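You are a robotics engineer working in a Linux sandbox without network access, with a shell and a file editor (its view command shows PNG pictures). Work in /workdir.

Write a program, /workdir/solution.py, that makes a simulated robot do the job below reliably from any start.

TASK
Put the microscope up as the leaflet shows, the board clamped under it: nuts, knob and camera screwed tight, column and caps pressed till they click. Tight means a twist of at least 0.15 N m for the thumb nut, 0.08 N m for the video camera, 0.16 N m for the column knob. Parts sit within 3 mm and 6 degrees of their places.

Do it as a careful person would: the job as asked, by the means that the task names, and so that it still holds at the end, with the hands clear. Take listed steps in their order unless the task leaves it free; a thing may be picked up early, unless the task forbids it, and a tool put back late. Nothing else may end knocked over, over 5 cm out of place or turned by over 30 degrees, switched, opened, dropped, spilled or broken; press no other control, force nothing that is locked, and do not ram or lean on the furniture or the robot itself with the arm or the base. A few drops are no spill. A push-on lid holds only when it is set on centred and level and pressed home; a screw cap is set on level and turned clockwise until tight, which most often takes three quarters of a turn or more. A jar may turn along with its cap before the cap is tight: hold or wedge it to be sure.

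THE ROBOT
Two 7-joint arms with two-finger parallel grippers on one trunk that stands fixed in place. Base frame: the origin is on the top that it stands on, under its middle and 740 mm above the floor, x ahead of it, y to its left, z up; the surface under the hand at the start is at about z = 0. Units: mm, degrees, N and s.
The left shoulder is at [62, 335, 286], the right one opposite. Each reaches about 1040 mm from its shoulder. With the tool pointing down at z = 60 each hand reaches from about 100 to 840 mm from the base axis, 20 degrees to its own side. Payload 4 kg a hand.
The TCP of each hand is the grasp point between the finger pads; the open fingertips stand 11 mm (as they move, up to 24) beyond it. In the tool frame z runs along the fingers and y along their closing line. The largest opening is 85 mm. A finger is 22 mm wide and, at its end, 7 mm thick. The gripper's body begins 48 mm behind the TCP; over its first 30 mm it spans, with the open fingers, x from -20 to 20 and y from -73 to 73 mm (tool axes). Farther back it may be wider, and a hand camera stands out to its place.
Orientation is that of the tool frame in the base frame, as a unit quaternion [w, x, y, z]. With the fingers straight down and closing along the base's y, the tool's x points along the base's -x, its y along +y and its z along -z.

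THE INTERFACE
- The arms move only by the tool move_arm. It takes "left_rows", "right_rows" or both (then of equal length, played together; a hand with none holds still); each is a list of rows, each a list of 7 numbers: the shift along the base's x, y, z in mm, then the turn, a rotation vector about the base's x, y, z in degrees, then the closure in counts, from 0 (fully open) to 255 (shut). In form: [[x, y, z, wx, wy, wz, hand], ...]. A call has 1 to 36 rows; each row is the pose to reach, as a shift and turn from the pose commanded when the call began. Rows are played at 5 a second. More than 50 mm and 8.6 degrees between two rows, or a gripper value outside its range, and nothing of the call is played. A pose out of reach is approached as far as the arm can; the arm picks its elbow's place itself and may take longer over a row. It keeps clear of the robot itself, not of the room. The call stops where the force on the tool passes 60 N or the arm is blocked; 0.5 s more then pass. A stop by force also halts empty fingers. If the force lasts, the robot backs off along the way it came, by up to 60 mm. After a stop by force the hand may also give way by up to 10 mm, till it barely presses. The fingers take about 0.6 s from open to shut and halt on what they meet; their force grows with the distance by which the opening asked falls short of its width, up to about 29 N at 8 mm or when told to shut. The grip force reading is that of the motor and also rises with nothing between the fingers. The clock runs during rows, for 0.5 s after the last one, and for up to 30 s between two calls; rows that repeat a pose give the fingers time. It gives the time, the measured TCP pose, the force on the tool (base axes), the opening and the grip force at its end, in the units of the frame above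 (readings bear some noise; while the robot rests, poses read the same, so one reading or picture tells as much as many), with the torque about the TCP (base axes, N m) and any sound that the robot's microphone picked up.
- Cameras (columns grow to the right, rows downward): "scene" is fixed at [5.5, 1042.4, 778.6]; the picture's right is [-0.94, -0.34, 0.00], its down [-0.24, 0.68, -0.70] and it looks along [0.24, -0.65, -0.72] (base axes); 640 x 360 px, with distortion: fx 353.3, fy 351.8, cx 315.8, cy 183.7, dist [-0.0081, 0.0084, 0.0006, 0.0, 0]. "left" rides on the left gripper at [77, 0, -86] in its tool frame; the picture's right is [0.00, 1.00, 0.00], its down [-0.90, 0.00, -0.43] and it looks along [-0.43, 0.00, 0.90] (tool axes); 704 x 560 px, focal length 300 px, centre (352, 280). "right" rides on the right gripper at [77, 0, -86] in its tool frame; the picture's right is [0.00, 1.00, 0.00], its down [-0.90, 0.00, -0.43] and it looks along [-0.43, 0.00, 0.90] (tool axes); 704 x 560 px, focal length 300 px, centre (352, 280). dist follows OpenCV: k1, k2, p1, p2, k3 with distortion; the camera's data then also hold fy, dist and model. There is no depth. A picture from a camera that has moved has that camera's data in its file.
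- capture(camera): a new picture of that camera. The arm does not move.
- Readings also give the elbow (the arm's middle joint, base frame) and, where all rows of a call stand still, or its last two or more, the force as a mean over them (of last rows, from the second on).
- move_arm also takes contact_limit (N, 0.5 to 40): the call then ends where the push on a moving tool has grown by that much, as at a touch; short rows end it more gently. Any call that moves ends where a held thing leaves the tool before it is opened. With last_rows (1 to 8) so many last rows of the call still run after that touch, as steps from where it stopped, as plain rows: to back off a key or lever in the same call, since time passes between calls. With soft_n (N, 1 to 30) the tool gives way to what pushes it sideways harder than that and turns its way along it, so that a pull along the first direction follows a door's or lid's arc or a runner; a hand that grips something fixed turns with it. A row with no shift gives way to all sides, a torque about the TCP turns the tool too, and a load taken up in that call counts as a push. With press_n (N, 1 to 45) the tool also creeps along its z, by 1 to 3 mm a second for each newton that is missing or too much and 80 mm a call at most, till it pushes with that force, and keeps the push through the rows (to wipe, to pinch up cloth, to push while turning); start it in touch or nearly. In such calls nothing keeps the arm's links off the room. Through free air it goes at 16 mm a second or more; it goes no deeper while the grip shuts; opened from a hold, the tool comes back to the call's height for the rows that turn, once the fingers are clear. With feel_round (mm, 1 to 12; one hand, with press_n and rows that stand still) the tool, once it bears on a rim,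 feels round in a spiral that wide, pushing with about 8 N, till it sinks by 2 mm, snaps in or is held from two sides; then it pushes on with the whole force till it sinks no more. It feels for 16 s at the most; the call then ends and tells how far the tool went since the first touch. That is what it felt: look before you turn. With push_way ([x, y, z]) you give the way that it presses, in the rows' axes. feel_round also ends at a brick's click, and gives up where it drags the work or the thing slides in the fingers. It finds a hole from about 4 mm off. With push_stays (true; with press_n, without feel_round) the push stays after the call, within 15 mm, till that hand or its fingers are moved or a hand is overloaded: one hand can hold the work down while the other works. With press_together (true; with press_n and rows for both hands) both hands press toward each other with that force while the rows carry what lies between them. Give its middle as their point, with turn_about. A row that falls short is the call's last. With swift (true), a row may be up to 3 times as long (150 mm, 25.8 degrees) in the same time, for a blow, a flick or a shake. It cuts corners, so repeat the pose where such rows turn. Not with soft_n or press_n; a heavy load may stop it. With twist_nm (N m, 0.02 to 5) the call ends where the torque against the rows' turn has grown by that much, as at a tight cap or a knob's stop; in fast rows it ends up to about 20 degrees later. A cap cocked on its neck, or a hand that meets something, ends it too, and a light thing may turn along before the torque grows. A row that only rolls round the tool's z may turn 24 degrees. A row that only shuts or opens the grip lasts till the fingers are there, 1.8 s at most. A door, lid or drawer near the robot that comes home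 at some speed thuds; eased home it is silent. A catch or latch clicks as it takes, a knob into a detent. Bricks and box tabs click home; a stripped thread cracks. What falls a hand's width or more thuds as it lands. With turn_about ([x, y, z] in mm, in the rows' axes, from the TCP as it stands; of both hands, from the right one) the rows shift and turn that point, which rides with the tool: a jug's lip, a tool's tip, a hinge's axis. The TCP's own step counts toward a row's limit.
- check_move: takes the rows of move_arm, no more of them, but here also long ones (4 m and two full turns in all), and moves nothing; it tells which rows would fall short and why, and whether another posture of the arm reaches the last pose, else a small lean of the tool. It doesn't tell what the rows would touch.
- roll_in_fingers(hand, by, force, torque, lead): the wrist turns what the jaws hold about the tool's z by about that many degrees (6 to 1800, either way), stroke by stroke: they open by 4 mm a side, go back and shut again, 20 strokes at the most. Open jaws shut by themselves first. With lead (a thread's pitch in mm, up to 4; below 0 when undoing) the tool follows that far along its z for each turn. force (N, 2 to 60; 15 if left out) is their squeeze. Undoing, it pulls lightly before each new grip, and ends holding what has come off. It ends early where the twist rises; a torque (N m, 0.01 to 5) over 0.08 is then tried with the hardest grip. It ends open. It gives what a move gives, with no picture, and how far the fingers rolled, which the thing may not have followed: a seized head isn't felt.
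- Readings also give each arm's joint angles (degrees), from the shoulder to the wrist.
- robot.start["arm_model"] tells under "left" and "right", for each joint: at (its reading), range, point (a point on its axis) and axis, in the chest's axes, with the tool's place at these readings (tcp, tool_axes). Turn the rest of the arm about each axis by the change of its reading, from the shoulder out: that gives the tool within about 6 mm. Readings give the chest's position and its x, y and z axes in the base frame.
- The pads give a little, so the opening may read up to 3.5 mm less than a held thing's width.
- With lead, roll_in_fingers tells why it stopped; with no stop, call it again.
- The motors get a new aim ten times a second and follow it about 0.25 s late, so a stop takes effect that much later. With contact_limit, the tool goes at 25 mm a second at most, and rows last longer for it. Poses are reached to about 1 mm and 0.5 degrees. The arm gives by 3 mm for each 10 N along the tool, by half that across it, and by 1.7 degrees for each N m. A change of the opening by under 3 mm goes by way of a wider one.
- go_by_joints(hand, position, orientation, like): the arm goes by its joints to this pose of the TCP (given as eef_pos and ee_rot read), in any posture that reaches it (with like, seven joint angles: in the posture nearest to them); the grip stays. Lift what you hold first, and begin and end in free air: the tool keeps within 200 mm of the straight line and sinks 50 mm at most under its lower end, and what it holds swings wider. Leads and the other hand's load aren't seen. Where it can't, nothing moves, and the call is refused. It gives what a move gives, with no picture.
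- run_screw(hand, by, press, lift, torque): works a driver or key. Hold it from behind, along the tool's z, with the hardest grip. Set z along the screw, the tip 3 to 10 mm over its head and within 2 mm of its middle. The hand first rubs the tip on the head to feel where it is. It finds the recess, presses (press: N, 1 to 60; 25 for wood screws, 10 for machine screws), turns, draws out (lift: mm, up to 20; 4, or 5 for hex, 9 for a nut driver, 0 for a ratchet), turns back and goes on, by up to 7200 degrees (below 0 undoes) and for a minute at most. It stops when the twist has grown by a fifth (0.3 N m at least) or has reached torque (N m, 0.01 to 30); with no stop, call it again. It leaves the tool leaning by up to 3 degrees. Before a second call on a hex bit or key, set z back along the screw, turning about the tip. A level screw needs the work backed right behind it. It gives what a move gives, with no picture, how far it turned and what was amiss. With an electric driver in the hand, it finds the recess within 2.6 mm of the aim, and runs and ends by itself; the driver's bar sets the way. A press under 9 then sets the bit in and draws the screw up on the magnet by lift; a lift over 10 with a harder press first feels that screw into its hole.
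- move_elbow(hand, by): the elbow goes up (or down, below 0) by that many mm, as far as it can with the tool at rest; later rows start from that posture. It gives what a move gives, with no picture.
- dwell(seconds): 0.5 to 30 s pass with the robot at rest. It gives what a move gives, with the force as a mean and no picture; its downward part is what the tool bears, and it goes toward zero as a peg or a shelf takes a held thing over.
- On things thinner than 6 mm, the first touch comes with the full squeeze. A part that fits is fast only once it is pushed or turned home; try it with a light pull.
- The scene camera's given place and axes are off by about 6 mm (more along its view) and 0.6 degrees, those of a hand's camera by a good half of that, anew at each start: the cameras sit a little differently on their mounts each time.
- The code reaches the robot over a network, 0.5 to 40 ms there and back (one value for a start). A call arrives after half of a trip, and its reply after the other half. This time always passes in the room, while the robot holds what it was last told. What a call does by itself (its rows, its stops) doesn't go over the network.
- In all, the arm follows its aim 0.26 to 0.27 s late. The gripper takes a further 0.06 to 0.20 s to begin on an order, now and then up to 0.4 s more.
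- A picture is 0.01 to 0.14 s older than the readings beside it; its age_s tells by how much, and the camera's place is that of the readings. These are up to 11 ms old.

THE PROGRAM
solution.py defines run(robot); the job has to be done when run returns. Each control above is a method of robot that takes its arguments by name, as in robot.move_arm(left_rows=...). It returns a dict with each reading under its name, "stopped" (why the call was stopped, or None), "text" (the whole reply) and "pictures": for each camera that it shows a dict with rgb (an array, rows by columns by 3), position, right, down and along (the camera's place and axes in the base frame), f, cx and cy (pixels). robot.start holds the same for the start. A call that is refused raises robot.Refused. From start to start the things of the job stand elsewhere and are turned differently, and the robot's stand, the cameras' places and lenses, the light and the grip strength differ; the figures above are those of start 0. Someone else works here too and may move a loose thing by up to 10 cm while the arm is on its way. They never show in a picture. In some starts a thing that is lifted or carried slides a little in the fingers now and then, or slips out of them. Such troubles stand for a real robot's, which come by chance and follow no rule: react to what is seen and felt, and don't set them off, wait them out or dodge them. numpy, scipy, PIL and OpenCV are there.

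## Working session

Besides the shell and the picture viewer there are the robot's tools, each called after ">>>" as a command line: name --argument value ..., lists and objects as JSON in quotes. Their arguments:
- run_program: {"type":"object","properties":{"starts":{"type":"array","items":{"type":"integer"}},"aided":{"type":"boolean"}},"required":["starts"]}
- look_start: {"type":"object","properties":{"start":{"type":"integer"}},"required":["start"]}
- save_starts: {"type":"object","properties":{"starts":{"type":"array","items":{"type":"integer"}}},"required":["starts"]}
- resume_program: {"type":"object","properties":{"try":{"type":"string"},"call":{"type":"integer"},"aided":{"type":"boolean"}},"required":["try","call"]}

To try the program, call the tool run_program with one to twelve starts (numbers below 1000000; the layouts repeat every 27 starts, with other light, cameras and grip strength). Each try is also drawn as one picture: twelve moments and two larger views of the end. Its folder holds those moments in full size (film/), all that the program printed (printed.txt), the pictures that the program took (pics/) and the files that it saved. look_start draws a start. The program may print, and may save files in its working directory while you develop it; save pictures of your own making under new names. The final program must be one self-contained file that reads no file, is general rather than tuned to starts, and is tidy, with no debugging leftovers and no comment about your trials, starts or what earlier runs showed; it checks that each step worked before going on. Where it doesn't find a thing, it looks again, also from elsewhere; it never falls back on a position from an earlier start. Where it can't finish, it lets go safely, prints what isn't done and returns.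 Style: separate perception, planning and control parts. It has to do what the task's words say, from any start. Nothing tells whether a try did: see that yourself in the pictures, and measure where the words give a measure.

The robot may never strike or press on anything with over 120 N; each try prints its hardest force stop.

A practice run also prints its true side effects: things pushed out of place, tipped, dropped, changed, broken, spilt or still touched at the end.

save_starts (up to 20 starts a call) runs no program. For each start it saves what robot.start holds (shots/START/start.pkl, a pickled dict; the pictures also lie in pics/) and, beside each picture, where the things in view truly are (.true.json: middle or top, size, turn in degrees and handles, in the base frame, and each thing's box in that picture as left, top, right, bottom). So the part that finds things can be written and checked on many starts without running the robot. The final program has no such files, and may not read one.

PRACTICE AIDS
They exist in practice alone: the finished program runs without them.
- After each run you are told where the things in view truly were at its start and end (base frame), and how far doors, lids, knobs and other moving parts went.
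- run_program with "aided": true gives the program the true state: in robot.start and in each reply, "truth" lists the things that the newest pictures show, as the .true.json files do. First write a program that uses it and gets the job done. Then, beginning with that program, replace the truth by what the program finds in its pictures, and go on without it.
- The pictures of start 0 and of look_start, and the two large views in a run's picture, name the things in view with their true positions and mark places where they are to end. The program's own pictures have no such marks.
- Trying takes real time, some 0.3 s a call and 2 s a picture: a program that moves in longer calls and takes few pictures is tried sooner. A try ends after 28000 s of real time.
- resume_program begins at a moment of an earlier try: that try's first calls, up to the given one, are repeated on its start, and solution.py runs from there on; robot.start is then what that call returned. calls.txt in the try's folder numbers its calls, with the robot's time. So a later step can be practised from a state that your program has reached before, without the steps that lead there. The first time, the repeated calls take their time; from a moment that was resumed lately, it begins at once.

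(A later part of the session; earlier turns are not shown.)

```bash
cd /workdir && cat src/20_views.py src/23_fit.py
```

```text
# ======================================================================================
# Perception
# ======================================================================================

COLOUR_AXES = np.array([(1 / 3, 1 / 3, 1 / 3), (1, -1, 0), (0, -1, 1)]).T
# The least and the most brightness, redness and blueness of each colour, against the table's.
COLOURS = {
    "pale": ((-0.6, 0.04, -0.35), (1.2, 0.22, -0.04)),
    "cream": ((-0.9, 0.02, -1.0), (1.2, 0.27, -0.03)),
    "paper": ((-1.6, 0.03, -0.35), (1.2, 0.25, -0.04)),
    "metal": ((-1.0, 0.02, -0.2), (1.4, 0.17, 0.01)),
    "grey": ((-1.2, 0.02, -0.11), (0.25, 0.14, 0.02)),
    "dark": ((-2.5, -0.07, -0.16), (-0.35, 0.17, 0.07)),
    "glass": ((-1.8, -0.4, -0.12), (0.6, 0.15, 0.5)),
    "blue": ((-1.6, -0.9, 0.15), (0.4, -0.17, 0.7)),
    "green": ((-1.0, -0.8, -0.55), (0.3, 0.0, -0.17)),
    "red": ((-1.9, 0.4, -0.24), (0.3, 1.6, 0.1)),
    "brass": ((-1.3, 0.05, -1.3), (0.7, 0.42, -0.33)),
    "orange": ((-0.8, 0.4, -1.3), (0.5, 0.9, -0.33)),
}


def has_colour(colours, bounds):
    return ((colours > bounds[..., 0, :]) & (colours < bounds[..., 1, :])).all(-1)


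@dataclass(eq=False)
class Thing:
    kind: Kind
    pose: np.ndarray

    @property
    def centre(self):
        return carry(self.pose, self.kind.centre)

    @property
    def points(self):
        return carry(self.pose, self.kind.skin[0])

    def hides(self, eye, points):
        back = inverse(self.pose)
        rays = (points - eye) @ back[:3, :3].T
        return np.any([solid.hides(carry(back, eye), rays) for solid in self.kind.solids], 0)


@dataclass(eq=False)
class Camera:
    """What has been learnt about one camera."""
    error: np.ndarray = field(default_factory=lambda: np.zeros(7))  # shift, turn, focus in %
    mount: np.ndarray = None        # a hand camera's given place, in the tool frame
    table_colour: np.ndarray = None
    calibrated: bool = False


def tint(log_colours):
    return log_colours - log_colours.mean(-1, keepdims=True)


class View:
    """A picture with its camera's place, its edges and the parts that the robot covers."""

    def __init__(self, picture, camera):
        self.camera, self.rgb = camera, np.ascontiguousarray(picture["rgb"], np.uint8)
        self.given = shift(*picture["position"])
        axes = np.array([picture["right"], picture["down"], picture["along"]]).T
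        self.given[:3, :3] = Rotation.from_matrix(axes).as_matrix()
        self.given_focus = np.array([picture["f"], picture.get("fy", picture["f"])])
        self.middle = np.array([picture["cx"], picture["cy"]]) - 0.5
        self.free = np.zeros(self.rgb.shape[:2], np.uint8)
        self.free[3:-3, 3:-3] = 1
        if "dist" in picture:
            lens = np.diag([*self.given_focus, 1.0])
            lens[:2, 2] = self.middle
            self.rgb, self.free = (cv2.undistort(image, lens, np.array(picture["dist"], float))
                                   for image in (self.rgb, self.free))
        self.edges, self.ridges, self.smooth = self.edge_maps()
        self.table, self.table_colour = np.zeros_like(self.smooth), camera.table_colour
        self.apply_calibration()

    def apply_calibration(self):
        self.pose = moved(self.given, self.camera.error[:6])
        self.eye, self.back = self.pose[:3, 3], inverse(self.pose)
        self.focus = self.given_focus * (1 + self.camera.error[6] / 100)

    def log_colours(self):
        return cv2.log(cv2.GaussianBlur(self.rgb.astype(np.float32), (0, 0), 0.8) + 12)

    def edge_maps(self):
        """Each pixel's edge (strength times cosine and sine of twice the normal's angle), and
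        where the picture is smooth."""
        image = self.log_colours()
        across, down = (cv2.Sobel(image, -1, *order, scale=1 / 8) for order in ((1, 0), (0, 1)))
        doubled = np.dstack([cv2.transform(product, np.full((1, 3), 1 / 3))
                             for product in (across * across - down * down, 2 * across * down)])
        doubled = cv2.GaussianBlur(doubled, (0, 0), 0.8)
        energy = cv2.magnitude(doubled[..., 0], doubled[..., 1]) + 1e-9
        strength = np.clip((np.sqrt(energy) - 0.012) / 0.03, 0, 1)
        crest = np.where(doubled[..., 0] > 0, cv2.dilate(energy, np.ones((1, 3))),
                         cv2.dilate(energy, np.ones((3, 1))))
        return ((doubled * (127 * strength / energy)[..., None]).astype(np.int8),
                (energy >= crest) & (strength > 0.5), strength < 0.1)

    def project(self, points):
        local = carry(self.back, points)
        pixels = local[..., :2] / np.maximum(local[..., 2:], 1.0) * self.focus + self.middle
        return np.clip(pixels, -9000, 9000)

    def rays(self, pixels):
        return np.c_[(pixels - self.middle) / self.focus, np.ones(len(pixels))] @ self.pose[:3, :3].T

    def on_level(self, pixels, height=0.0):
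        """Where the pixels' rays meet a level plane; far away for those that miss it."""
        rays, eye = self.rays(pixels), self.eye
        return eye + rays * ((height - eye[2]) / np.minimum(rays[:, 2], -1e-3))[:, None]

    def at(self, image, pixels):
        columns = np.clip(pixels[..., 0] + 0.5, 0, image.shape[1] - 1).astype(int)
        return image[np.clip(pixels[..., 1] + 0.5, 0, image.shape[0] - 1).astype(int), columns]

    def colours_at(self, pixels):
        """Brightness, redness and blueness in each row, as logarithms of ratios to the table's."""
        return (np.log(self.at(self.rgb, pixels) + np.float32(12)) - self.table_colour) @ COLOUR_AXES

    def shows(self, points):
        return self.at(self.free, self.project(points)) > 0

    def mask_of(self, corners, border):
        """The part of the picture that a convex body covers."""
        mask, ahead = np.zeros_like(self.free), corners[carry(self.back, corners)[:, 2] > 15]
        if len(ahead):
            outline = cv2.convexHull(self.project(ahead).round().astype(np.int32))
            cv2.fillConvexPoly(mask, outline, 1)
            cv2.polylines(mask, [outline], True, 1, border)
        return mask

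    def cover(self, corners, border=1):
        self.free &= ~self.mask_of(corners, border)

    def cover_balls(self, balls):
        pose = self.pose
        for *middle, radius in balls:
            way = middle - pose[:3, 3]
            if way @ pose[:3, 2] > radius:
                first = unit(np.cross(way, pose[:3, 0]))
                axes = np.array([first, unit(np.cross(way, first))])
                self.cover(middle + circle(2.1 * radius, 12) @ axes)

    def patches(self):
        """The picture's smooth patches as labels, and some of their pixels with their colours."""
        smooth = cv2.erode(self.smooth * self.free, np.ones((3, 3), np.uint8))
        labels = cv2.connectedComponents(smooth, connectivity=4)[1]
        unclipped = self.rgb[::3, ::3].min(-1) < 225
        pixels = 3 * np.argwhere((labels[::3, ::3] > 0) & unclipped)[:, ::-1]
        return labels, pixels, self.at(self.log_colours(), pixels)

    def find_table(self):
        """Marks the smooth patches that have the table's tint."""
        labels, pixels, colours = self.patches()
        off, owners = colours - self.camera.table_colour, self.at(labels, pixels)
        alike = ((length(tint(off)) < 0.075) & (np.abs(off.mean(1)) < 0.8)
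                 & (length(self.on_level(pixels)) < 1800))
        hits, sizes = (np.bincount(owners, weights, labels.max() + 1) for weights in (alike, None))
        is_table = (hits > 0.3 * sizes) & (hits > 12)
        self.table, self.table_colour = is_table[labels], self.camera.table_colour
        if is_table[owners].sum() > 500:
            self.table_colour = np.median(colours[is_table[owners]], 0)

    def table_points(self):
        broad = cv2.morphologyEx(self.table.view(np.uint8), cv2.MORPH_OPEN, np.ones((7, 7)))
        points = self.on_level(3 * np.argwhere(broad[::3, ::3])[:, ::-1])
        points = points[length(points - self.eye) < 2.2 * self.eye[2], :2]
        return points[thinned(points, 8.0)]


def table_colour_in(views):
    """The commonest smooth colour just ahead of the robot's own stand."""
    colours, weights = [], []
    for view in views:
        _, pixels, seen = view.patches()
        places = view.on_level(pixels)[:, :2]
        kept = thinned(places, 25.0)
        colours.append(seen[kept])
        weights.append(np.exp(-length((places[kept] - (200, 0)) / (220, 500)) ** 2))
    weights = np.concatenate(weights)
    kept = np.argsort(-weights)[:1000]
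    colours, weights = np.concatenate(colours)[kept], weights[kept]
    alike = length(tint(colours[:, None] - colours)) < 0.04
    return np.median(colours[alike[np.argmax(alike @ weights)]], 0)


class Table:
    """The table as far as it has been seen. Walls stand behind its far edge and its right end."""

    def __init__(self, views):
        points = np.concatenate([view.table_points() for view in views])
        cells = tuple((points // 50 + 40).clip(0, 79).astype(int).T)
        taken = np.zeros((80, 80), np.uint8)
        taken[cells] = 1
        pieces = cv2.connectedComponents(cv2.dilate(taken, np.ones((3, 3))))[1][cells]
        points = points[pieces == np.bincount(pieces).argmax()]
        points = points[thinned(points, 12.0)]
        ways = spin(np.arange(-80, 80, 0.5))
        near, far = np.percentile(points @ ways[:, :2, 0].T, (0.7, 99.3), axis=0)
        self.axes = ways[np.argmin(far - near), :3, :2]
        self.low, self.high = np.percentile(points @ self.axes[:2], (0.3, 99.7), axis=0)

    def depth_of(self, points):
        """How far within the table's edges points lie, seen from above."""
        local = points @ self.axes
        return np.minimum(local - self.low, self.high - local).min(-1)

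    def from_walls(self, points):
        """The room that is sure to be left to the walls and to what hangs on them higher up.

        No wall stands close by an arm's base."""
        local = points @ self.axes
        side_wall = min(self.low[1] - 10.0, SHOULDER["right"] @ self.axes[:, 1] - 300.0)
        return (np.minimum(self.high[0] + 25.0 - local[..., 0], local[..., 1] - side_wall)
                - np.clip(points[..., 2] - 280.0, 0.0, 45.0))


def view_without_robot(picture, camera, arms, carrier=None):
    """A view with the robot left out of it. The carrier is the arm that the camera rides on."""
    view = View(picture, camera)
    if carrier:
        if camera.mount is None:
            camera.mount = inverse(carrier.pose) @ view.given
        view.given = carrier.pose @ camera.mount
        view.apply_calibration()
    for arm in arms:
        view.cover_balls(link_balls(arm.hand, arm.joints) if arm is carrier
                         else whole_arm_balls(arm.hand, arm.joints))
    if carrier:
        for solid in gripper_solids(round(carrier.opening)):
            view.cover(carry(carrier.pose, solid.rings.reshape(-1, 3)),
                       7 if camera.calibrated else 30)
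    for solid in ROBOT_STAND.solids:
        view.cover(np.linspace(solid.rings[0], solid.rings[-1], 12).reshape(-1, 3), 9)
    return view


# How far a guess may be off: shifts along a frame's axes, then turns about them.
ON_TABLE = np.array([20.0, 20.0, 0.05, 0.05, 0.05, 20.0])
LEANING = np.array([20.0, 20.0, 1.0, 4.0, 4.0, 20.0])
CAMERA_SPREAD = np.array([4.0, 4.0, 5.0, 0.4, 0.4, 0.4, 0.7])


def unhidden(points, eye, screens):
    """Which points have none of the screening things between them and the eye."""
    seen = np.ones(len(points), bool)
    for screen in screens:
        rays, way = unit(points[seen] - eye), screen.centre - eye
        if (way @ way - (rays @ way) ** 2 < screen.kind.radius ** 2).any():
            seen[seen] = ~screen.hides(eye, points[seen])
    return seen


def drawn_edges(thing, eye):
    """The samples, in the thing's frame, of the edges that a drawing from the eye would have."""
    points, _, first, second = thing.kind.edges.transpose(1, 0, 2)
    rays = points - carry(inverse(thing.pose), eye)
    one, other = np.sum(rays * first, 1) < 0, np.sum(rays * second, 1) < 0
    return thing.kind.edges[(one != other) | (one & other & (np.sum(first * second, 1) < 0.8))]


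def outline(things, view, screens=(), spacing=2.5):
    """Points on the things' edges that the view shows, and the edges' directions there."""
    edges = [(thing.pose, drawn_edges(thing, view.eye)) for thing in things]
    points = np.concatenate([carry(pose, own[:, 0]) for pose, own in edges])
    ways = np.concatenate([own[:, 1] @ pose[:3, :3].T for pose, own in edges])
    kept = np.flatnonzero(view.shows(points))
    kept = kept[unhidden(points[kept], view.eye, [*things, *screens])]
    kept = kept[thinned(view.project(points[kept]), spacing)]
    return points[kept], ways[kept]


def edge_offsets(things, view, reach, screens):
    """Seeks the picture's edge within so many pixels of each point of the outline.

    Gives the points, the pixels that each crosses its edge by for a mm's shift along each axis,
    how many pixels it should cross, and a weight."""
    points, ways = outline(things, view, screens)
    if not len(points):
        return points, points, np.zeros(0), np.zeros(0)
    pixels = view.project(points)
    along = unit(view.project(points + 0.1 * ways) - pixels)
    across, steps = along[:, ::-1] * (1, -1), np.arange(-reach - 1, reach + 1.1, 0.5)
    lines = pixels[:, None] + steps[:, None] * across[:, None]
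    profiles = np.sqrt(np.mean([cv2.remap(view.rgb, np.float32(lines + k * along[:, None]), None,
                                          cv2.INTER_LINEAR) for k in (-1, 0, 1)], 0, np.float32) + 4)
    slopes = cv2.GaussianBlur(length(profiles[:, 2:] - profiles[:, :-2]), (5, 1), 1)
    before, middle, after, steps = slopes[:, :-2], slopes[:, 1:-1], slopes[:, 2:], steps[2:-2]
    peaks = (middle > before) & (middle >= after)
    best = np.arange(len(points)), (peaks * middle * np.exp(-1.5 * (steps / reach) ** 2)).argmax(1)
    before, middle, after = before[best], middle[best], after[best]
    finer = np.clip(0.25 * (before - after) / np.minimum(before - 2 * middle + after, -1e-6), -1, 1)
    rates = np.sum((view.project(points[:, None] + 0.1 * np.eye(3)) - pixels[:, None])
                   * across[:, None], 2) / 0.1
    return points, rates, steps[best[1]] + finer, peaks[best] * np.minimum(middle / 0.6, 1) ** 2


def motion_rates(points, rates, frame):
    """How many pixels the points cross their edges by for each unit of a step in a frame."""
    turning = np.radians(np.cross(points - frame[:3, 3], rates))
    return np.c_[rates @ frame[:3, :3], turning @ frame[:3, :3]]


def robust_step(rows, offsets, weights, gone, spread, reach):
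    """The step that best explains the offsets; stray ones count for little."""
    stiffness, trust = 3.0 / spread ** 2, weights
    for _ in range(5):
        step = np.linalg.solve(rows.T @ (rows * trust[:, None]) + np.diag(stiffness),
                               rows.T @ (trust * offsets) - stiffness * gone)
        trust = weights / (1 + ((offsets - rows @ step) * 3.5 / reach) ** 2) ** 2
    return step


def fit(things, views, spread, reaches, frame=None, screens=()):
    """Moves the things as one body until their edges lie on those of the pictures."""
    frame = shift(*things[0].centre) if frame is None else frame
    guesses, gone = [thing.pose for thing in things], np.zeros(6)
    for reach in reaches:
        found = [edge_offsets(things, view, reach, screens) for view in views]
        points, rates, offsets, weights = (np.concatenate(part) for part in zip(*found))
        rows = motion_rates(points, rates, frame @ shift(*gone[:3]))
        gone += robust_step(rows, offsets, weights, gone, spread, reach)
        for thing, guess in zip(things, guesses):
            thing.pose = moved(frame, gone) @ inverse(frame) @ guess


def calibrate(camera, views, things):
    """Finds how a camera sits on its mount, from things on the table that its views show."""
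    things = [Thing(thing.kind, thing.pose) for thing in things
              if sum(view.shows(thing.centre) for view in views) >= 3]
    if len(things) < 2:
        return
    spread = np.concatenate([CAMERA_SPREAD] + [ON_TABLE] * len(things))
    for reach in (9, 6, 4, 3, 2, 2):
        found = []
        for (k, thing), view in itertools.product(enumerate(things), views):
            if view.shows(thing.centre):
                points, rates, offsets, weights = edge_offsets([thing], view, reach, ())
                rows, axis = np.zeros((len(points), len(spread))), view.pose[:3, 2]
                rows[:, :6] = -motion_rates(points, rates, view.pose)
                rows[:, 6] = -(rates @ axis) * ((points - view.eye) @ axis) / 100
                rows[:, 7 + 6 * k:13 + 6 * k] = motion_rates(points, rates, shift(*thing.centre))
                found.append((rows, offsets, weights))
        gone = np.r_[camera.error, np.zeros(6 * len(things))]
        step = robust_step(*(np.concatenate(part) for part in zip(*found)), gone, spread, reach)
        camera.error = camera.error + step[:7]
        for view in views:
            view.apply_calibration()
        for thing, own in zip(things, step[7:].reshape(-1, 6)):
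            thing.pose = shift(*own[:3]) @ turned_about(thing.centre, own[3:]) @ thing.pose
    camera.calibrated = True
```

```bash
cd /workdir && cat src/25_find.py; cat dev/trace.py mk tr sm lg dev/ed.py; cat dev/lib.py dev/plan0.py
```

```text
def some_of(indices, count):
    return indices[np.linspace(0, len(indices) - 1, min(count, len(indices))).astype(int)]


class Pattern:
    """What is seen of a thing from one place: points on its edges and faces, in its own frame."""

    def __init__(self, thing, eye, count, screens=()):
        edges = drawn_edges(thing, eye)
        edges = edges[some_of(np.arange(len(edges)), 2 * count)]
        own = np.flatnonzero(unhidden(carry(thing.pose, edges[:, 0]), eye, [thing]))
        bare = own[unhidden(carry(thing.pose, edges[own, 0]), eye, screens)]
        self.edges, self.share = edges[some_of(bare, count)], len(bare) / max(len(own), 1)
        points, normals, colours = thing.kind.skin
        facing = np.sum(unit(carry(inverse(thing.pose), eye) - points) * normals, 1)
        inner = np.flatnonzero((facing > 0.3) & thing.kind.off_edges)
        inner = some_of(inner, 2 * count)
        inner = some_of(inner[unhidden(carry(thing.pose, points[inner]), eye, [thing, *screens])], count)
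        self.spots = points[inner]
        self.bounds = np.array([COLOURS[colour] for colour in colours[inner]]).reshape(-1, 2, 3)

    def match(self, poses, view, wary=True):
        """For each pose, how well the view agrees (0 to 1) and what share of the thing it shows.

        If wary, nothing that looks like the table counts."""
        pixels = view.project(carry(poses, self.edges[:, 0]))
        along = unit(view.project(carry(poses, self.edges[:, 0] + self.edges[:, 1])) - pixels)
        found, shown = view.at(view.edges, pixels) / 127, view.at(view.free, pixels)
        alike = (found[..., 0] * (along[..., 1] ** 2 - along[..., 0] ** 2)
                 - found[..., 1] * 2 * along[..., 0] * along[..., 1])
        edges = np.sum(shown * np.clip(alike, 0, 1) ** 2, -1) / (shown.sum(-1) + 1)
        pixels = view.project(carry(poses, self.spots))
        right = has_colour(view.colours_at(pixels), self.bounds) & ~(wary & view.at(view.table, pixels))
        free = view.at(view.free, pixels)
        colours = np.sum(free * right, -1) / (free.sum(-1) + 0.5)
        return edges * colours, self.share * shown.sum(-1) / max(len(self.edges), 1)

    def merit(self, poses, view):
        agreement, share = self.match(poses, view)
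        return agreement * np.minimum(share / 0.7, 1.0)


def edge_pixels(view, region):
    """Pixels on the ridges of edges, each twice: with either normal and the colour on that side."""
    rows, columns = np.nonzero(view.ridges & region & (view.free > 0))
    pixels, found = np.c_[columns, rows], view.edges[rows, columns].astype(float)
    normals = spin(heading(found) / 2)[:, :2, 0]
    pixels, normals = np.vstack([pixels, pixels]), np.vstack([normals, -normals])
    return [np.float32(part) for part in (pixels, normals, view.colours_at(pixels + 2.2 * normals))]


def anchors(thing, count):
    """Places round a resting thing's outline from above: a point, the way inward and the colour."""
    eye = thing.centre + 1e5 * Z
    points, ways, first, second = (thing.kind.edges @ thing.pose[:3, :3].T).transpose(1, 0, 2)
    points = points + thing.pose[:3, 3]
    rim = np.flatnonzero(((first[:, 2] > 0.05) != (second[:, 2] > 0.05)) & (np.abs(ways[:, 2]) < 0.2))
    rim = rim[unhidden(points[rim], eye, [thing])]
    inward = unit(np.cross(ways[rim], Z))
    inward *= -np.sign(np.sum(inward * (first + second)[rim], 1))[:, None]
    outer = unhidden((points[rim] - 2 * inward) * (1, 1, 0), eye, [thing])
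    chosen = some_of(np.flatnonzero(outer)[np.argsort(heading(points[rim][outer] - thing.centre))],
                     count + 1)[:count]
    nearest = cKDTree(thing.points).query(points[rim][chosen] + 2 * inward[chosen])[1]
    return list(zip(points[rim][chosen], inward[chosen], thing.kind.skin[2][nearest]))


def apart(poses, merits, kind, count):
    """The indices of the best poses that differ from each other by more than a fit would mend."""
    places, left, chosen = carry(poses, [kind.centre])[:, 0], merits.copy(), []
    while len(chosen) < count and left.max(initial=0) > 0.1:
        chosen.append(left.argmax())
        alike = (poses[chosen[-1]] @ kind.likenesses)[:, :3, :3].reshape(-1, 9)
        aligned = (poses[:, :3, :3].reshape(-1, 9) @ alike.T).max(1) > 2.7
        left[aligned & (length(places - places[chosen[-1]]) < 10)] = 0
    return chosen


def better_half(marks):
    marks = np.sort(marks)
    return marks[(len(marks) - 1) // 2:].sum() / (len(marks) // 2 + 1.2)


def agreement(thing, views, screens=()):
    """How well the better half of the views that show a thing agree with it; None without any."""
    marks = []
    for view in views:
        if view.shows(thing.points[::7]).mean() > 0.3:
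            mark, share = Pattern(thing, view.eye, 80, screens).match(thing.pose, view)
            if share > 0.35:
                marks.append(mark)
    return better_half(marks) if marks else None


def overlap(one, other):
    """Whether two things would take up much of the same space."""
    if length(one.centre - other.centre) > one.kind.radius + other.kind.radius:
        return False
    for a, b in ((one, other), (other, one)):
        points = carry(inverse(b.pose) @ a.pose, a.kind.skin[0][::3] - a.kind.skin[1][::3])
        inside = [solid.depth_of(points, filled=True) > 1 for solid in b.kind.solids]
        if np.any(inside, 0).mean() > 0.12:
            return True
    return False


class Finder:
    """Finds things that lie on the table, wherever the views show them."""

    def __init__(self, views, table):
        self.views, self.table = views, table
        self.ridges = [edge_pixels(view, cv2.dilate(view.table.view(np.uint8), np.ones((61, 61))) > 0)
                       for view in views]

    def pass_over(self, thing):
        """Leaves a thing's own edges out of further searches."""
        for k, (view, ridge) in enumerate(zip(self.views, self.ridges)):
            kept = view.at(view.mask_of(carry(thing.pose, thing.kind.corners), 3), ridge[0]) == 0
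            self.ridges[k] = [part[kept] for part in ridge]

    def guesses_in(self, view, ridge, resting, marks, pattern):
        """The poses in which one of the marks on a thing's outline falls on an edge of its colour."""
        pixels, normals, colours = ridge
        poses = []
        for point, inward, colour in marks:
            kept = has_colour(colours, np.array(COLOURS[colour]))
            places = view.on_level(pixels[kept], point[2])
            along = view.on_level(pixels[kept] + normals[kept, ::-1] * (1, -1), point[2]) - places
            kept = (length(places - view.eye) < 2 * view.eye[2]) & (self.table.depth_of(places) > -30)
            turned = spin(heading(along[kept]) - 90 - heading(inward))
            turned[:, :3, 3] = places[kept]
            poses.append(turned @ (shift(*-point) @ resting.pose))
        poses = np.concatenate(poses)
        for spots in (slice(0, None, 9), slice(4, None, 5)):
            pixels = view.project(carry(poses, pattern.spots[spots]))
            right = has_colour(view.colours_at(pixels), pattern.bounds[spots]) & ~view.at(view.table, pixels)
            free = view.at(view.free, pixels)
            poses = poses[np.sum(right * free, 1) > 0.6 * free.sum(1)]
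        return poses[apart(poses, pattern.merit(poses, view), resting.kind, 5)]

    def guesses(self, resting):
        """Poses of a thing that rests in one way, with the merit of each in all the views."""
        marks, pattern = anchors(resting, 8), Pattern(resting, resting.centre + 1e5 * Z, 36)
        poses = np.concatenate([self.guesses_in(view, ridge, resting, marks, pattern)
                                for view, ridge in zip(self.views, self.ridges)])
        matches = np.array([pattern.match(poses, view) for view in self.views])
        return poses, np.array([better_half(marks[shares > 0.5]) for marks, shares in matches.T])

    def find(self, kind, count, known, rests=None):
        """The best things of a kind, with their agreements, where none of the known ones is."""
        found = [self.guesses(Thing(kind, rest)) for rest in rests or kind.usual_rests]
        poses, merits = (np.concatenate(part) for part in zip(*found))
        things = [Thing(kind, pose) for pose in poses[apart(poses, merits, kind, 12 * count)]]
        things = [thing for thing in things if not any(overlap(thing, other) for other in known)]
        marks, chosen = {}, []
        for thing in things[:4 * count]:
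            views = best_views(thing, self.views, 7)
            fit([thing], views, ON_TABLE, (30, 15, 6, 3) if kind is LEAFLET else (6, 3), screens=known)
            if kind.found_lying:
                fit([thing], views, LEANING, (3, 2), screens=known)
            marks[thing] = agreement(thing, views, known) or 0.0
        for thing in sorted(marks, key=marks.get, reverse=True):
            if not any(overlap(thing, other) for other in known + chosen):
                chosen.append(thing)
        return [(thing, marks[thing]) for thing in chosen]


def best_views(thing, views, count):
    """The nearest views that show most of a thing."""
    points = thing.points[::7]
    showing = [view for view in views if view.shows(points).mean() > 0.4]
    return sorted(showing or views, key=lambda view: length(view.eye - thing.centre))[:count]


CONVINCING = 0.4


def find_kit(views, table):
    """All that is laid out, as far as the hand cameras' views show it; calibrates those cameras."""
    sets = {camera: [view for view in views if view.camera is camera]
            for camera in dict.fromkeys(view.camera for view in views)}
    for camera, own in sets.items():
        finder, landmarks = Finder(own, table), []
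        for kind in (FOOT, STAGE, BRACKET, LENS_ARM, BOARD, VIDEO, SPACER, NUT):
            landmarks += [thing for thing, mark in finder.find(kind, LAID_OUT[kind], landmarks)[:LAID_OUT[kind]]
                          if mark > 0.6 * CONVINCING]
        calibrate(camera, own, landmarks)
    finder, things = Finder([view for view in views if view.camera.calibrated] or views, table), []
    for kind, count in LAID_OUT.items():
        found = finder.find(kind, count, things)
        for thing in [thing for thing, mark in found[:count] if mark > CONVINCING]:
            things.append(thing)
            if kind is not FULL_RACK:
                finder.pass_over(thing)
    for camera, own in sets.items():
        calibrate(camera, own, [thing for thing in things
                                if thing.kind is not LEAFLET and not thing.kind.found_lying])
    return things


def find_clutter(views, table, things):
    """Points on whatever else stands on the table: the space through which no view sees it."""
    cells = lattice(*(np.arange(low, high, 8.0) for low, high in zip(table.low + 20, table.high - 10)))
    cells = cells @ table.axes.T
    known = np.concatenate([thing.points for thing in things])
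    cells = cells[cKDTree(known[known[:, 2] < 110, :2]).query(cells[:, :2])[0] > 22]
    cells = cells[np.sum([view.shows(cells) for view in views], 0) > 1]
    bare = [cv2.dilate(view.table.view(np.uint8), np.ones((9, 9))) & view.free for view in views]
    layers = []
    for height in np.arange(14, 280, 10.0):
        cells[:, 2] = height
        cells = cells[~np.any([view.at(mask, view.project(cells)) for view, mask in zip(views, bare)], 0)]
        layers.append(cells.copy())
    return np.concatenate(layers)


import pickle,sys,time,os,copyreg,traceback,io
np.set_printoptions(precision=1,suppress=True,linewidth=200)
_NAMED={**{k:v for k,v in list(globals().items()) if isinstance(v,Kind)},**{'S_'+s.name:s for p in PHASES for s in p},**{c.__name__:c for c in (Thing,Room,Table,Camera,Assembly,Berth,Grasp,Stance)}}
_IDS={id(v):k for k,v in _NAMED.items()}
class _P(pickle.Pickler):
    def persistent_id(s,o): return ('view',o.number) if isinstance(o,View) else _IDS.get(id(o))
class _U(pickle.Unpickler):
    def persistent_load(s,k): return s.view(k[1]) if isinstance(k,tuple) else _NAMED[k]
def _dump(o,f):
    with open(f,'wb') as h: _P(h).dump(o)
def _delta(a,b): d=inverse(a)@b;return np.r_[d[:3,3],turn_vector(d)]
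def _wrap(owner,name,fn):
    get=owner.get if isinstance(owner,dict) else lambda n:getattr(owner,n)
    old=get(name);new=lambda *a,**k:fn(old,*a,**k)
    owner.__setitem__(name,new) if isinstance(owner,dict) else setattr(owner,name,new)
class _Robot:
    def __init__(s,r): s.r=r;s.start=r.start;s.Refused=r.Refused;s.n=0;s.t=0;s.truth=None
    def __getattr__(s,name):
        def f(**k):
            try: o=getattr(s.r,name)(**k)
            except s.Refused as e: print('  REFUSED',name,np.array(k.get('like',0)),e);raise
            s.n+=1
            if o.get('truth') and name=='capture': s.truth=o['truth']
            if name!='capture':
                h=k.get('hand') or ('left' if 'left_rows' in k else 'right');s.t=o['time_s'];rows=k.get(h+'_rows')
                print('   #%d %.0f %s'%(s.n,s.t,h[0]),(str(len(rows))+'x'+str(np.array(rows[-1])).replace('  ',' ').replace('  ',' ')) if rows else 'J',' '.join('%s=%s'%(a[:5],b) for a,b in k.items() if np.isscalar(b) and a!='hand'),'->',np.array(o[h+'_eef_pos']),'F',np.array(o[h+'_force']),'Tz %.2f op %.1f q3 %.0f'%(o[h+'_torque'][2],o[h+'_opening'],o[h+'_joint angles'][2]),('TOUCH' if 'as much as was asked' in (o.get('stopped') or '') else 'TWIST' if 'torque grew' in (o.get('stopped') or '') else (o.get('stopped') or '')[:150].split('hand): ')[-1][:60]),repr(o['heard']) if o.get('heard') else '')
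            return o
        return f
def _install(R):
    os.makedirs('rec',exist_ok=True);G=globals();count=[0]
    def view_of(old,body,name,p):
        v=old(body,name,p);count[0]+=1;v.number=count[0]
        q=dict(p,rgb=cv2.imencode('.png',np.asarray(p['rgb']))[1])
        _dump((name,q,{h:(a.joints,a.pose,a.opening) for h,a in body.arms.items()},body.cameras[name],R.truth),'rec/v%d.pkl'%v.number);return v
    _wrap(Body,'view_of',view_of)
    def saved(name,idx):
        def f(old,*a):
            _dump(a,'rec/%s%d.pkl'%(name,a[idx].number));t=a[0].foot if name=='measure' else a[0];p=a[1] if name=='sits' else t.pose;r=old(*a)
            print('  ',name,'v%d'%a[idx].number,t.kind.name,r,'marks',' '.join('%.2f'%m for m in marks),'delta',_delta(p,t.pose));marks.clear();return r
        return f
    marks=[]
    _wrap(G,'mark_in',lambda old,*a:(marks.append(old(*a)),marks[-1])[1])
    _wrap(G,'find_again',saved('again',1));_wrap(G,'find_held',saved('held',1));_wrap(G,'sits_at',saved('sits',2));_wrap(Assembly,'measure',saved('measure',1))
    def exact(old,A,b,v,s):
        r=old(A,b,v,s)
        if b.host and b.host is not A.foot: print('   exact',b.host.kind.name,_delta(b.pose,r))
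        return r
    _wrap(Assembly,'exact',exact)
    def lower(old,arm,*a,**kw):
        k=arm.part.kind.name;r=old(arm,*a,**kw);print('   lowered',k,'to %.1f'%r,'side',(arm.pose-a[0])[:2,3]);return r
    _wrap(G,'lower_into',lower)
    def plan(old,room,hands,parts,goal,*a):
        t=time.process_time();tr=old(room,hands,parts,goal,*a)
        if tr: print('  PLAN',goal.step.name,'' if tr.goal is goal else 'VIA '+str(tr.goal.pose[:3,3]),tr.hand,'cost %.1f w %.0f'%(tr.cost,tr.grasp.width),'z',(tr.grasp.tool[:3,2]*100).round(),'tip',carry(tr.grasp.tool,(0,0,fingertip(tr.grasp.width))),'from',tr.part.centre,'%.0fs'%(time.process_time()-t))
        return tr
    _wrap(G,'plan_transfer',plan)
    def advance(old,job,step):
        print('== %s call %d t %.0f cpu %.0f'%(step.name,R.n,R.t,time.process_time()))
        _dump((job.room,job.assembly,job.done,job.last_seen,job.body.cameras,{h:a.closure for h,a in job.body.arms.items()}),'rec/state%d.pkl'%R.n)
        if step.name==STOP_AT or R.t>4200 or time.process_time()>500: raise SystemExit
        return old(job,step)
    _wrap(Job,'advance',advance)
    def seek(old,s,kind,near,*a):
        r=old(s,kind,near,*a);print('  SEEK',kind.name,near,'v%d'%count[0],r and (r.centre,r.pose[2,:3]));return r
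    _wrap(Scout,'seek',seek)
    if RESUME:
        def begin(old,job):
            room,job.assembly,job.done,job.last_seen,job.body.cameras,cl=_U(open(RESUME,'rb')).load();vars(job.room).update(vars(room))
            for t in job.room.things:
                if t.kind.reversible and t.pose[2,2]<-.9: t.pose=t.pose@shift(z=24)@spin(180,0)
            for h in cl: job.body.arms[h].closure=cl[h]
        _wrap(Job,'begin',begin)
_run=run
def run(robot):
    out=sys.stdout;sys.stdout=open('log.txt','w',buffering=1);R=_Robot(robot);_install(R)
    try: _run(R)
    except SystemExit: pass
    except Exception: traceback.print_exc(file=sys.stdout)
    print('END t %.0f cpu %.0f mb %d'%(R.t,time.process_time(),__import__('resource').getrusage(0).ru_maxrss/1024));sys.stdout=out;print(*[l[:40].strip() for l in open('log.txt').readlines()[-2:]])
#!/bin/bash
# mk [resume state file] [stop at step]
cd /workdir; { cat src/[0-9]*.py; echo; echo "RESUME='${1:+/workdir/runs/}$1';STOP_AT='$2'"; cat dev/trace.py; } > solution.py; python -c "import solution" && python -m pyflakes solution.py 2>/dev/null | grep -v "imported but"
true
#!/bin/bash
# troubles of a batch
for d in /workdir/runs/$1_start${2:-*}; do echo "${d##*_}: $(grep -v -E "^ |^==|: done|^Not done|^END|^The micro" $d/log.txt | uniq -c | sed 's/^ *1 //; s/^ *//' | cut -c1-90 | tr '\n' '|')"; done
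#!/bin/bash
# sm run [from-step-regex]
grep -v "^   #" /workdir/runs/$1*/log.txt | awk -v p="${2:-.}" '$0~p{f=1} f' | sed 's/  */ /g; s/\[ /[/g; s/ \]/]/g; s/\. / /g; s/\.\]/]/g; s/-0 /0 /g' | cut -c1-150
#!/bin/bash
# lg run from to
awk -v a=$2 -v b=$3 '/^   #/{n=substr($1,2)+0} n>=a&&n<=b' /workdir/runs/$1*/log.txt | sed 's/  */ /g; s/\[ /[/g; s/ \]/]/g; s/\. / /g; s/\.\]/]/g; s/-0 /0 /g' | cut -c1-${4:-190}
def sub(p,old,new):
    import glob
    p=glob.glob('/workdir/src/'+p+'*')[0] if p[0].isdigit() else '/workdir/'+p
    s=open(p).read()
    if isinstance(old,tuple):
        i=s.index(old[0]);j=s.index(old[1],i) if old[1] else len(s);s=s[:i]+new+s[j:]
    else:
        assert s.count(old)==1,(s.count(old),old);s=s.replace(old,new)
    open(p,'w').write(s)
import glob,pickle,time,sys,os,json
for _f in sorted(glob.glob('/workdir/src/[0-9]*.py')): exec(compile(open(_f).read(),_f,'exec'))
np.set_printoptions(precision=2,suppress=True,linewidth=170)
def tile(ims,cols):
    H=max(i.shape[0] for i in ims);W=max(i.shape[1] for i in ims)
    ims=[np.pad(i,((0,H-i.shape[0]),(0,W-i.shape[1]),(0,0))) for i in ims]
    while len(ims)%cols: ims.append(ims[0]*0)
    return np.vstack([np.hstack(ims[i:i+cols]) for i in range(0,len(ims),cols)])
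class FakeArm:
    def __init__(s,h,t): s.hand=h;s.joints,s.pose,s.opening=t
def recfile(s): return sorted(glob.glob(f'/workdir/runs/*_start{s}/rec.pkl'))[-1]
def load_rec(s,tags=('start','survey','end')):
    cams={n:Camera() for n in('scene',*HANDS)};views=[]
    for n,p,tag,st in pickle.load(open(recfile(s),'rb')):
        if tag not in tags: continue
        p=dict(p,rgb=cv2.imdecode(p['rgb'],1));arms={h:FakeArm(h,t) for h,t in st.items()}
        v=view_without_robot(p,cams[n],arms.values(),arms.get(n));v.name=n;v.tag=tag
        if cams[n].table_colour is None: cams[n].table_colour=table_colour_in([v])
        v.find_table();views.append(v)
    return views,cams
def masked(v,f=.4):
    im=v.rgb[:,:,::-1].copy();im[v.table,1]=200;im[v.free==0]//=2
    return cv2.resize(im,None,fx=f,fy=f,interpolation=cv2.INTER_AREA)
def save(im,n='a'): cv2.imwrite(f'/workdir/view/{n}.png',im)
KN={'microscope foot':FOOT,'small screen':FULL_RACK,**{k.name:k for k in LAID_OUT}}
def true_things(s):
    out={}
    for f in glob.glob(f'/workdir/shots/{s%27}/pics/*.true.json'):
        d=json.load(open(f))
        for t in (d['things'] if 'things' in d else d['truth']):
            if t['name'] in KN: out[t['name'],tuple(t['centre'])]=t
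    return [truth_thing(t) for t in out.values()]
def truth_thing(t):
    k=KN[t['name']];c=(SCREEN if k is FULL_RACK else k).corners;m=(c.min(0)+c.max(0))/2
    return Thing(k,shift(*t['centre'][:2],k.found_at)@spin(t['yaw'])@shift(-m[0],-m[1]))
def draw(v,things,im=None,col=(0,255,0)):
    im=v.rgb[:,:,::-1].copy() if im is None else im
    for t in things:
        for q in v.project(outline([t],v,(),2)[0]): im[int(q[1]+.5),int(q[0]+.5)]=col
    return im
def crop(v,t,size=200,things=None,label='',r=None):
    c=v.project(t.centre);r=r or max(20,1.5*t.kind.radius*300/max(50,carry(inverse(v.pose),t.centre)[2]));k=size/2/r
    M=np.array([[k,0,size/2-k*c[0]],[0,k,size/2-k*c[1]]]);im=cv2.warpAffine(v.rgb[:,:,::-1].copy(),M,(size,size),flags=cv2.INTER_CUBIC)
    im=(255*(im/255.)**.7).astype(np.uint8)
    for u in ([t] if things is None else things):
        for q in v.project(outline([u],v,(),(3+3*(size>=500))/k)[0])@M[:,:2].T+M[:,2]: cv2.circle(im,(int(q[0]+.5),int(q[1]+.5)),int(size>=500),(255,0,255),-1)
    cv2.putText(im,label,(2,12),0,.4,(0,255,255),1);return im
def load_found(s,views=True):
    T,E,tb,cl=pickle.load(open(f'/workdir/dev/found/{s}.pkl','rb'));table=Table.__new__(Table);vars(table).update(tb);V=None;table.clutter=cl
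    if views:
        V,c=load_rec(s);V=[v for v in V if v.name!='scene']
        for h in HANDS: c[h].error=E[h];c[h].calibrated=True
        for v in V: v.apply_calibration()
    return [Thing(KN[n],p) for n,p in T],V,table
def plan_view(T,tb,cl,k=.3):
    im=np.zeros((int(1300*k),int(2400*k),3),np.uint8);f=lambda P:(np.clip((1000-P[:,0])*k,0,im.shape[0]-1).astype(int),np.clip((1300-P[:,1])*k,0,im.shape[1]-1).astype(int))
    im[f(cl)]=np.c_[cl[:,2]*0+90,np.clip(cl[:,2]*3,0,255),np.clip(cl[:,2]*3-255,0,255)];im=cv2.dilate(im,np.ones((3,3)))
    for t in T: im[f(t.points)]=255
    c=np.array([[tb.low[0],tb.low[1]],[tb.low[0],tb.high[1]],[tb.high[0],tb.high[1]],[tb.high[0],tb.low[1]]])@tb.axes.T
    cv2.polylines(im,[np.array(f(c)[::-1]).T.astype(np.int32)],True,(0,0,255));return im
exec(open('/workdir/dev/trace.py').read().split('def _wrap')[0]);np.set_printoptions(precision=2)
class Run:
    def __init__(s,name): s.d=glob.glob(f'/workdir/runs/{name}')[0]+'/rec/';s.cache={}
    def load(s,f):
        u=_U(open(s.d+f+'.pkl','rb'));u.view=s.view;return u.load()
    def view(s,n,cam=None):
        name,p,st,c,truth=s.load(f'v{n}');arms={h:FakeArm(h,t) for h,t in st.items()}
        v=view_without_robot(dict(p,rgb=cv2.imdecode(p['rgb'],1)),cam[name] if cam else c,arms.values(),arms.get(name))
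        if v.camera.table_colour is None: v.camera.table_colour=table_colour_in([v])
        v.find_table();v.truth=truth;v.name=name;v.number=n;v.arm=arms.get(name);return v
    def states(s): return sorted(int(f.split('state')[-1][:-4]) for f in glob.glob(s.d+'state*'))
    def state(s,k): return s.load('state%d'%s.states()[k])
def rect(v,T,x0,x1,y0,y1,s,g=5):
    xs,ys=np.meshgrid(np.arange(x0,x1,1/s),np.arange(y1,y0,-1/s));u=v.project(carry(T,np.c_[xs.ravel(),ys.ravel(),0*xs.ravel()])).reshape(*xs.shape,2).astype(np.float32)
    im=cv2.remap(v.rgb[:,:,::-1].copy(),u,None,cv2.INTER_CUBIC)
    for a in range(-(-x0//g)*g,x1,g):
        for b in range(-(-y0//g)*g,y1,g): cv2.circle(im,(int((a-x0)*s),int((y1-b)*s)),1 if a and b else 2,(0,255,0),-1)
        if a%(2*g)==0: cv2.putText(im,str(a),(int((a-x0)*s)-8,10),0,.35,(0,0,255))
    return im
exec(open('/workdir/dev/lib.py').read())
def room_of(s):
    T,_,tb=load_found(s,0);fr=[t for t in T if t.kind is FULL_RACK][0];T.remove(fr)
    T+=[Thing(RACK,fr.pose),Thing(SCREEN,fr.pose@SCREEN_IN_RACK),Thing(ROBOT_STAND,np.eye(4))]+[Thing(BOARD_STAND,t.pose@shift(z=-12)) for t in T if t.kind is BOARD]
    return Room(tb,T,tb.clutter[tb.clutter[:,2]>10],True)
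def plan_all(s,room,verbose):
    foot=[t for t in room.things if t.kind is FOOT][0];hosts={FOOT:foot};done=[];line=[];T0=time.process_time()
    for ph in PHASES:
        goals=[Berth(st.kind,st.place,hosts[st.host],st.travel,st) for st in ph]
        for n in range(8):
            if not goals: break
            t0=time.process_time();parts=[t for t in room.things if t.kind in [g.kind for g in goals] and t not in done]
            tr=next(filter(None,(plan_transfer(room,{'left':0,'right':0},[t for t in parts if t.kind is g.kind],g) for g in goals)),None);dt=time.process_time()-t0
            if not tr:
                line.append(f'{goals[0].step.name} NONE {dt:.0f}s');part=[t for t in parts if t.kind is goals[0].kind][0];goal=goals[0]
            else:
                part=tr.part;goal=tr.goal;put=Approach(room,tr.hand,tr.goal,part).best_stance(tr.grasp,is_flipped(tr.take.joints))
                a=part.pose@tr.take.likeness@tr.grasp.tool;b=tr.goal.pose@put.likeness@tr.grasp.tool
                txt='%s %s %.1f=%.1f+%.1f+%.1f w%.0f tilt %.0f/%.0f'%(goal.step.name if goal.step else part.kind.name+' VIA '+(goal.host.kind.name if goal.host else ''),tr.hand[0],tr.cost,tr.grasp.cost,tr.take.cost,put.cost,tr.grasp.width,np.degrees(np.arcsin(a[2,0])),np.degrees(np.arcsin(b[2,0])))+(' str %d'%put.stroke if goal.thread else '')+' %.1fs'%dt
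                if verbose: print(txt,'tip',carry(tr.grasp.tool,(0,0,fingertip(tr.grasp.width))).round(1),'op',tr.take.opening,put.opening)
                if tr.cost>10 or not goal.step or dt>6 or (goal.thread and put.stroke<100): line.append(txt)
            part.pose=goal.pose
            if goal.step:
                if goal.thread: part.pose=part.pose@shift(z=-goal.thread.run)
                goals.remove(goal);done.append(part);hosts[part.kind]=part
    print(s,'%.0fs'%(time.process_time()-T0),' | '.join(line),flush=True)
if __name__=='__main__':
    for s in map(int,sys.argv[1:]): plan_all(s,room_of(s),len(sys.argv)==2)
```

```bash
cd /workdir && ./tr 029; grep -h -B3 "slipped out" runs/0[12]*/log.txt | grep -c "slipped"; for d in runs/0[12]*; do n=$(grep -c "slipped out" $d/log.txt 2>/dev/null); [ "$n" != 0 ] && [ -n "$n" ] && echo -n "${d##*/}:$n/$(grep -c 'PLAN' $d/log.txt) "; done; echo; cat dev/screws.py; ./sm 029_start22 "right side lamp" | head -30
```

```text
start14: 15 left board clamp: the right arm has no clear way|Giving up: the left board clamp couldn't be fitted.|
start15: right board clamp: the part can't be put in its place as it is held|Giving up: the part can't be put in its place as it is held.|
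start16: 
start17: column knob: the part is no longer where it was seen|
start18: 13 right thumb nut: the part didn't get tight|
start19: 
start20: stage plate: the stage plate slipped out of the fingers|stage plate: the part is no longer where it was seen|stage plate: the part lies differently than it was seen|logic board: the logic board slipped out of the fingers|Giving up: the logic board isn't to be found.|
start21: 8 stage plate: no hand can bring the part to its place|Giving up: the stage plate couldn't be fitted.|
start22: zoom lens: the part lies differently than it was seen|right side lamp: the right arm has no clear way|Giving up: the right arm has no clear way.|
start25: stage plate: the fingers didn't get hold of the part|stage plate: the part lies differently than it was seen|16 right dimmer cap: the right arm has no clear way|Giving up: the right dimmer cap couldn't be fitted.|
4
027_start7:2/7 029_start20:2/7 
import sys,glob,re
for d in sorted(glob.glob('/workdir/runs/'+sys.argv[1]+'*')):
    out=[];cur=None
    for l in open(d+'/log.txt'):
        if l.startswith('=='): cur=[d.split('_start')[1],l[3:].split(' call')[0]];out.append(cur)
        elif 'lowered' in l: cur.append('low'+l.split(' to ')[1].split()[0])
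        elif 'twist=' in l:
            z=float(re.search(r'-> \[(.*?)\]',l).group(1).split()[2]);cur.append('%.0f%s'%(z,'T' if 'TWIST' in l else '' if re.search(r'q3 \S+\s*$',l) else '!'))
    for c in out:
        if re.search(sys.argv[2],c[1]) and len(c)>3: print(*c)
== right side lamp call 954 t 1749 cpu 79
 PLAN right side lamp VIA [340.2 -61.5 13.7] right cost 15.9 w 12 z [0 -82 -57] tip [0 0.1 28] from [661.8 -482.5 8.1] 59s
 again v81 side lamp True marks 0.61 0.06 0.62 delta [-0.8 -0.6 0.4 -0.8 1 0.7]
right side lamp: the right arm has no clear way
Giving up: the right arm has no clear way.
Not done: right side lamp, left side lamp, screen.
END t 1816 cpu 140 mb 1089
```

```bash
cd /workdir && for r in 029_start20 02[5-8]_start7; do for d in runs/$r; do echo $d; grep -B4 "slipped out" $d/log.txt | sed 's/  */ /g; s/\[ /[/g; s/ \]/]/g; s/\. / /g; s/\.\]/]/g; s/-0 /0 /g' | cut -c1-170; done; done | head -70
```

```text
runs/029_start20
 measure v29 foot True marks 0.69 0.24 delta [-1.1 0 0 0 0 0.2]
 #82 175 l 2x[1.2 -0.9 -21.8 -0.2 0.2 -0.1 255] -> [246.4 208.5 83.7] F [0.7 -0.2 0.1] Tz 0.00 op 53.7 q3 -1 
 #83 176 l 4x[0.8 -0.6 -15.2 -0.2 0.2 -0.1 255] conta=3.5 -> [247.4 207 68.4] F [-0.5 0.3 -1] Tz 0.01 op 53.7 q3 -1 
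 #84 178 l 1x[-0.1 0.6 0.1 0.1 -0.1 0.3 255] -> [247.6 207.5 67.9] F [0.3 -0.1 0.9] Tz 0.02 op 0.1 q3 -1 the held thing left the tool; the commanded pose is now the 
stage plate: the stage plate slipped out of the fingers
--
 measure v48 foot True marks 0.68 delta [-0.1 -1.1 0 0 0 0.3]
 exact stage plate [-0.5 0.1 0 0 -0.1 0.3]
 #226 471 l 2x[2.1 0.5 -22.4 -0.2 0.1 0.4 255] -> [241 233.4 70.7] F [-0.3 0 0.1] Tz -0.02 op 28.2 q3 0 
 #227 472 l 4x[-0.1 -0.5 -15.2 -0.3 0.1 0 255] conta=3.5 -> [240.7 232.5 55.5] F [0.2 0 0.2] Tz -0.03 op 0.0 q3 0 
logic board: the logic board slipped out of the fingers
runs/025_start7
runs/026_start7
runs/027_start7
 #36 1011 l 1x[0 0 0 0 0 0 255] -> [330.7 297.1 29.2] F [-0.4 0.3 -0.5] Tz 0.00 op 28.0 q3 0 
 #37 1014 l 12x[0 0 45 0 0 0 255] conta=9.0 -> [330.2 297.2 74.3] F [0.3 -0.4 0.1] Tz 0.03 op 28.0 q3 0 
 #38 1016 l J -> [330.3 296 130] F [0.8 0.5 -0.2] Tz -0.01 op 28.0 q3 0 
 #39 1018 l J -> [242.6 128.3 207.1] F [-0.5 0 0] Tz 0.06 op 0.1 q3 -1 the held thing left the tool; the commanded pose is now the 
lower spacer: the column spacer slipped out of the fingers
--
 held v51 column spacer True marks 0.20 0.78 0.78 0.78 delta [-7.6 -0.4 -0.1 -0.3 15.1 -0.2]
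Giving up: the part can't be put in its place as it is held.
 #255 1407 l J -> [504.1 191.6 176.8] F [0 0.5 -0.2] Tz 0.00 op 28.0 q3 2 
 #256 1410 l J -> [434.1 539.5 267.9] F [-1.3 -0.5 0.4] Tz 0.00 op 0.0 q3 3 'thud'
Giving up: the column spacer slipped out of the fingers.
runs/028_start7
```

```bash
cd /workdir && ./lg 029_start22 955 990 150; ./lg 029_start18 1 2000 150 | awk '/== right thumb nut/{c++} c==1' | grep "twist" | tail -8
```

```text
 #955 1780 r 1x[0 0 0 0 0 0 0] -> [342.6 -146 247.9] F [0.1 0.3 -0.3] Tz 0.02 op 85.3 q3 -4 
 #956 1783 r J -> [208.1 -246.5 476] F [0 -0.6 0.5] Tz 0.02 op 85.3 q3 0 
 #957 1787 r J -> [212.4 -405.5 475.5] F [0.4 0.3 0.1] Tz -0.01 op 85.3 q3 1 
 #958 1792 r J -> [623.7 -497.2 189.3] F [0.1 -0.6 0] Tz 0.01 op 85.3 q3 -2 
 #959 1794 r J -> [623.2 -498.4 86.4] F [-0.6 -0.2 1] Tz -0.03 op 85.3 q3 -1 
 again v81 side lamp True marks 0.61 0.06 0.62 delta [-0.8 -0.6 0.4 -0.8 1 0.7]
 #961 1796 r 1x[0 0 0 0 0 0 171] -> [623.1 -498.4 86.3] F [0 0 -0.6] Tz 0.03 op 27.5 q3 -1 
 #962 1796 r 1x[4.3 0.2 -6.3 -1 0.5 1.1 171] -> [627.1 -497 79] F [0 0 -0.2] Tz 0.00 op 27.5 q3 -1 
 #963 1800 r 15x[31.2 4.3 -47.8 0 0.1 0.1 171] conta=3.5 -> [658.6 -494.8 32.2] F [0.4 0.5 -0.2] Tz -0.02 op 27.5 q3 -6 
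 #964 1800 r 1x[-0.2 1.3 -0.6 0.1 0.1 0.1 171] -> [658.9 -493.4 31.5] F [0.2 -0.3 0.4] Tz 0.00 op 27.5 q3 -6 
 #965 1801 r 1x[-0.4 0.4 -0.2 0.1 0.1 0.1 171] -> [658.5 -492.4 31.4] F [-0.6 0.7 -0.8] Tz -0.02 op 27.5 q3 -6 
 #966 1803 r 4x[1.9 0 -3.5 0 0.1 0.1 171] conta=3.5 -> [659.8 -492.1 26.6] F [0.8 0.4 -0.1] Tz -0.02 op 27.5 q3 -7 
 #967 1804 r 1x[0 0 0 0 0 0 255] -> [659.6 -492.3 27.8] F [0.3 -0.5 0] Tz -0.04 op 12.2 q3 -6 
 #968 1807 r 12x[0 0 45 0 0 0 255] conta=9.0 -> [659.7 -490.8 72.8] F [0.5 0.7 0] Tz -0.03 op 12.2 q3 2 
right side lamp: the right arm has no clear way
Giving up: the right arm has no clear way.
 #969 1812 r J -> [399.1 -738.7 294.4] F [-0.1 -0.8 -0.3] Tz 0.01 op 12.2 q3 3 
 #970 1816 r J -> [-44.8 -621.9 451.6] F [-0.5 0 -0.5] Tz 0.00 op 12.2 q3 13 
Not done: right side lamp, left side lamp, screen.
END t 1816 cpu 140 mb 1089
 #300 562 r 17x[0.4 1.6 -0.4 0 0 -140 255] twist=0.25 -> [290.4 194.1 59.4] F [-2.3 -2.1 2.9] Tz -0.02 op 24.7 q3 32 
 #305 574 r 17x[0.3 1.3 -0.4 0 0 -140 255] twist=0.25 -> [290.7 192.6 58.5] F [0.6 -1.6 0] Tz 0.01 op 24.8 q3 31 
 #309 586 r 17x[0.7 0.1 -0.4 0 0 -140 255] twist=0.25 -> [290.6 192.6 58.5] F [-0.5 -1.6 2.3] Tz 0.07 op 24.8 q3 31 
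 #315 599 r 17x[0.3 0.1 -0.4 0 0 -140 255] twist=0.25 -> [290.2 193.8 57.9] F [-0.2 -0.2 -0.8] Tz 0.08 op 24.7 q3 31 
 #320 612 r 17x[-0.4 2.1 -0.4 0 0 -140 255] twist=0.25 -> [290.8 192.9 57.7] F [-0.1 0.9 2.4] Tz 0.08 op 24.9 q3 31 
 #327 625 r 17x[0.6 1 -0.4 0 0 -140 255] twist=0.25 -> [290.9 192.7 58.6] F [-0.4 -0.3 2.8] Tz 0.10 op 24.7 q3 31 
 #333 638 r 17x[0.4 -0.6 -0.4 0 0 -140 255] twist=0.25 -> [291.1 191.8 58.8] F [0.1 0 1.1] Tz 0.10 op 25.0 q3 31 
 #337 650 r 17x[0.3 -0.9 -0.4 0 0 -140 255] twist=0.25 -> [291.2 191.6 58.3] F [2.6 1.2 -0.5] Tz 0.17 op 24.8 q3 31 
```

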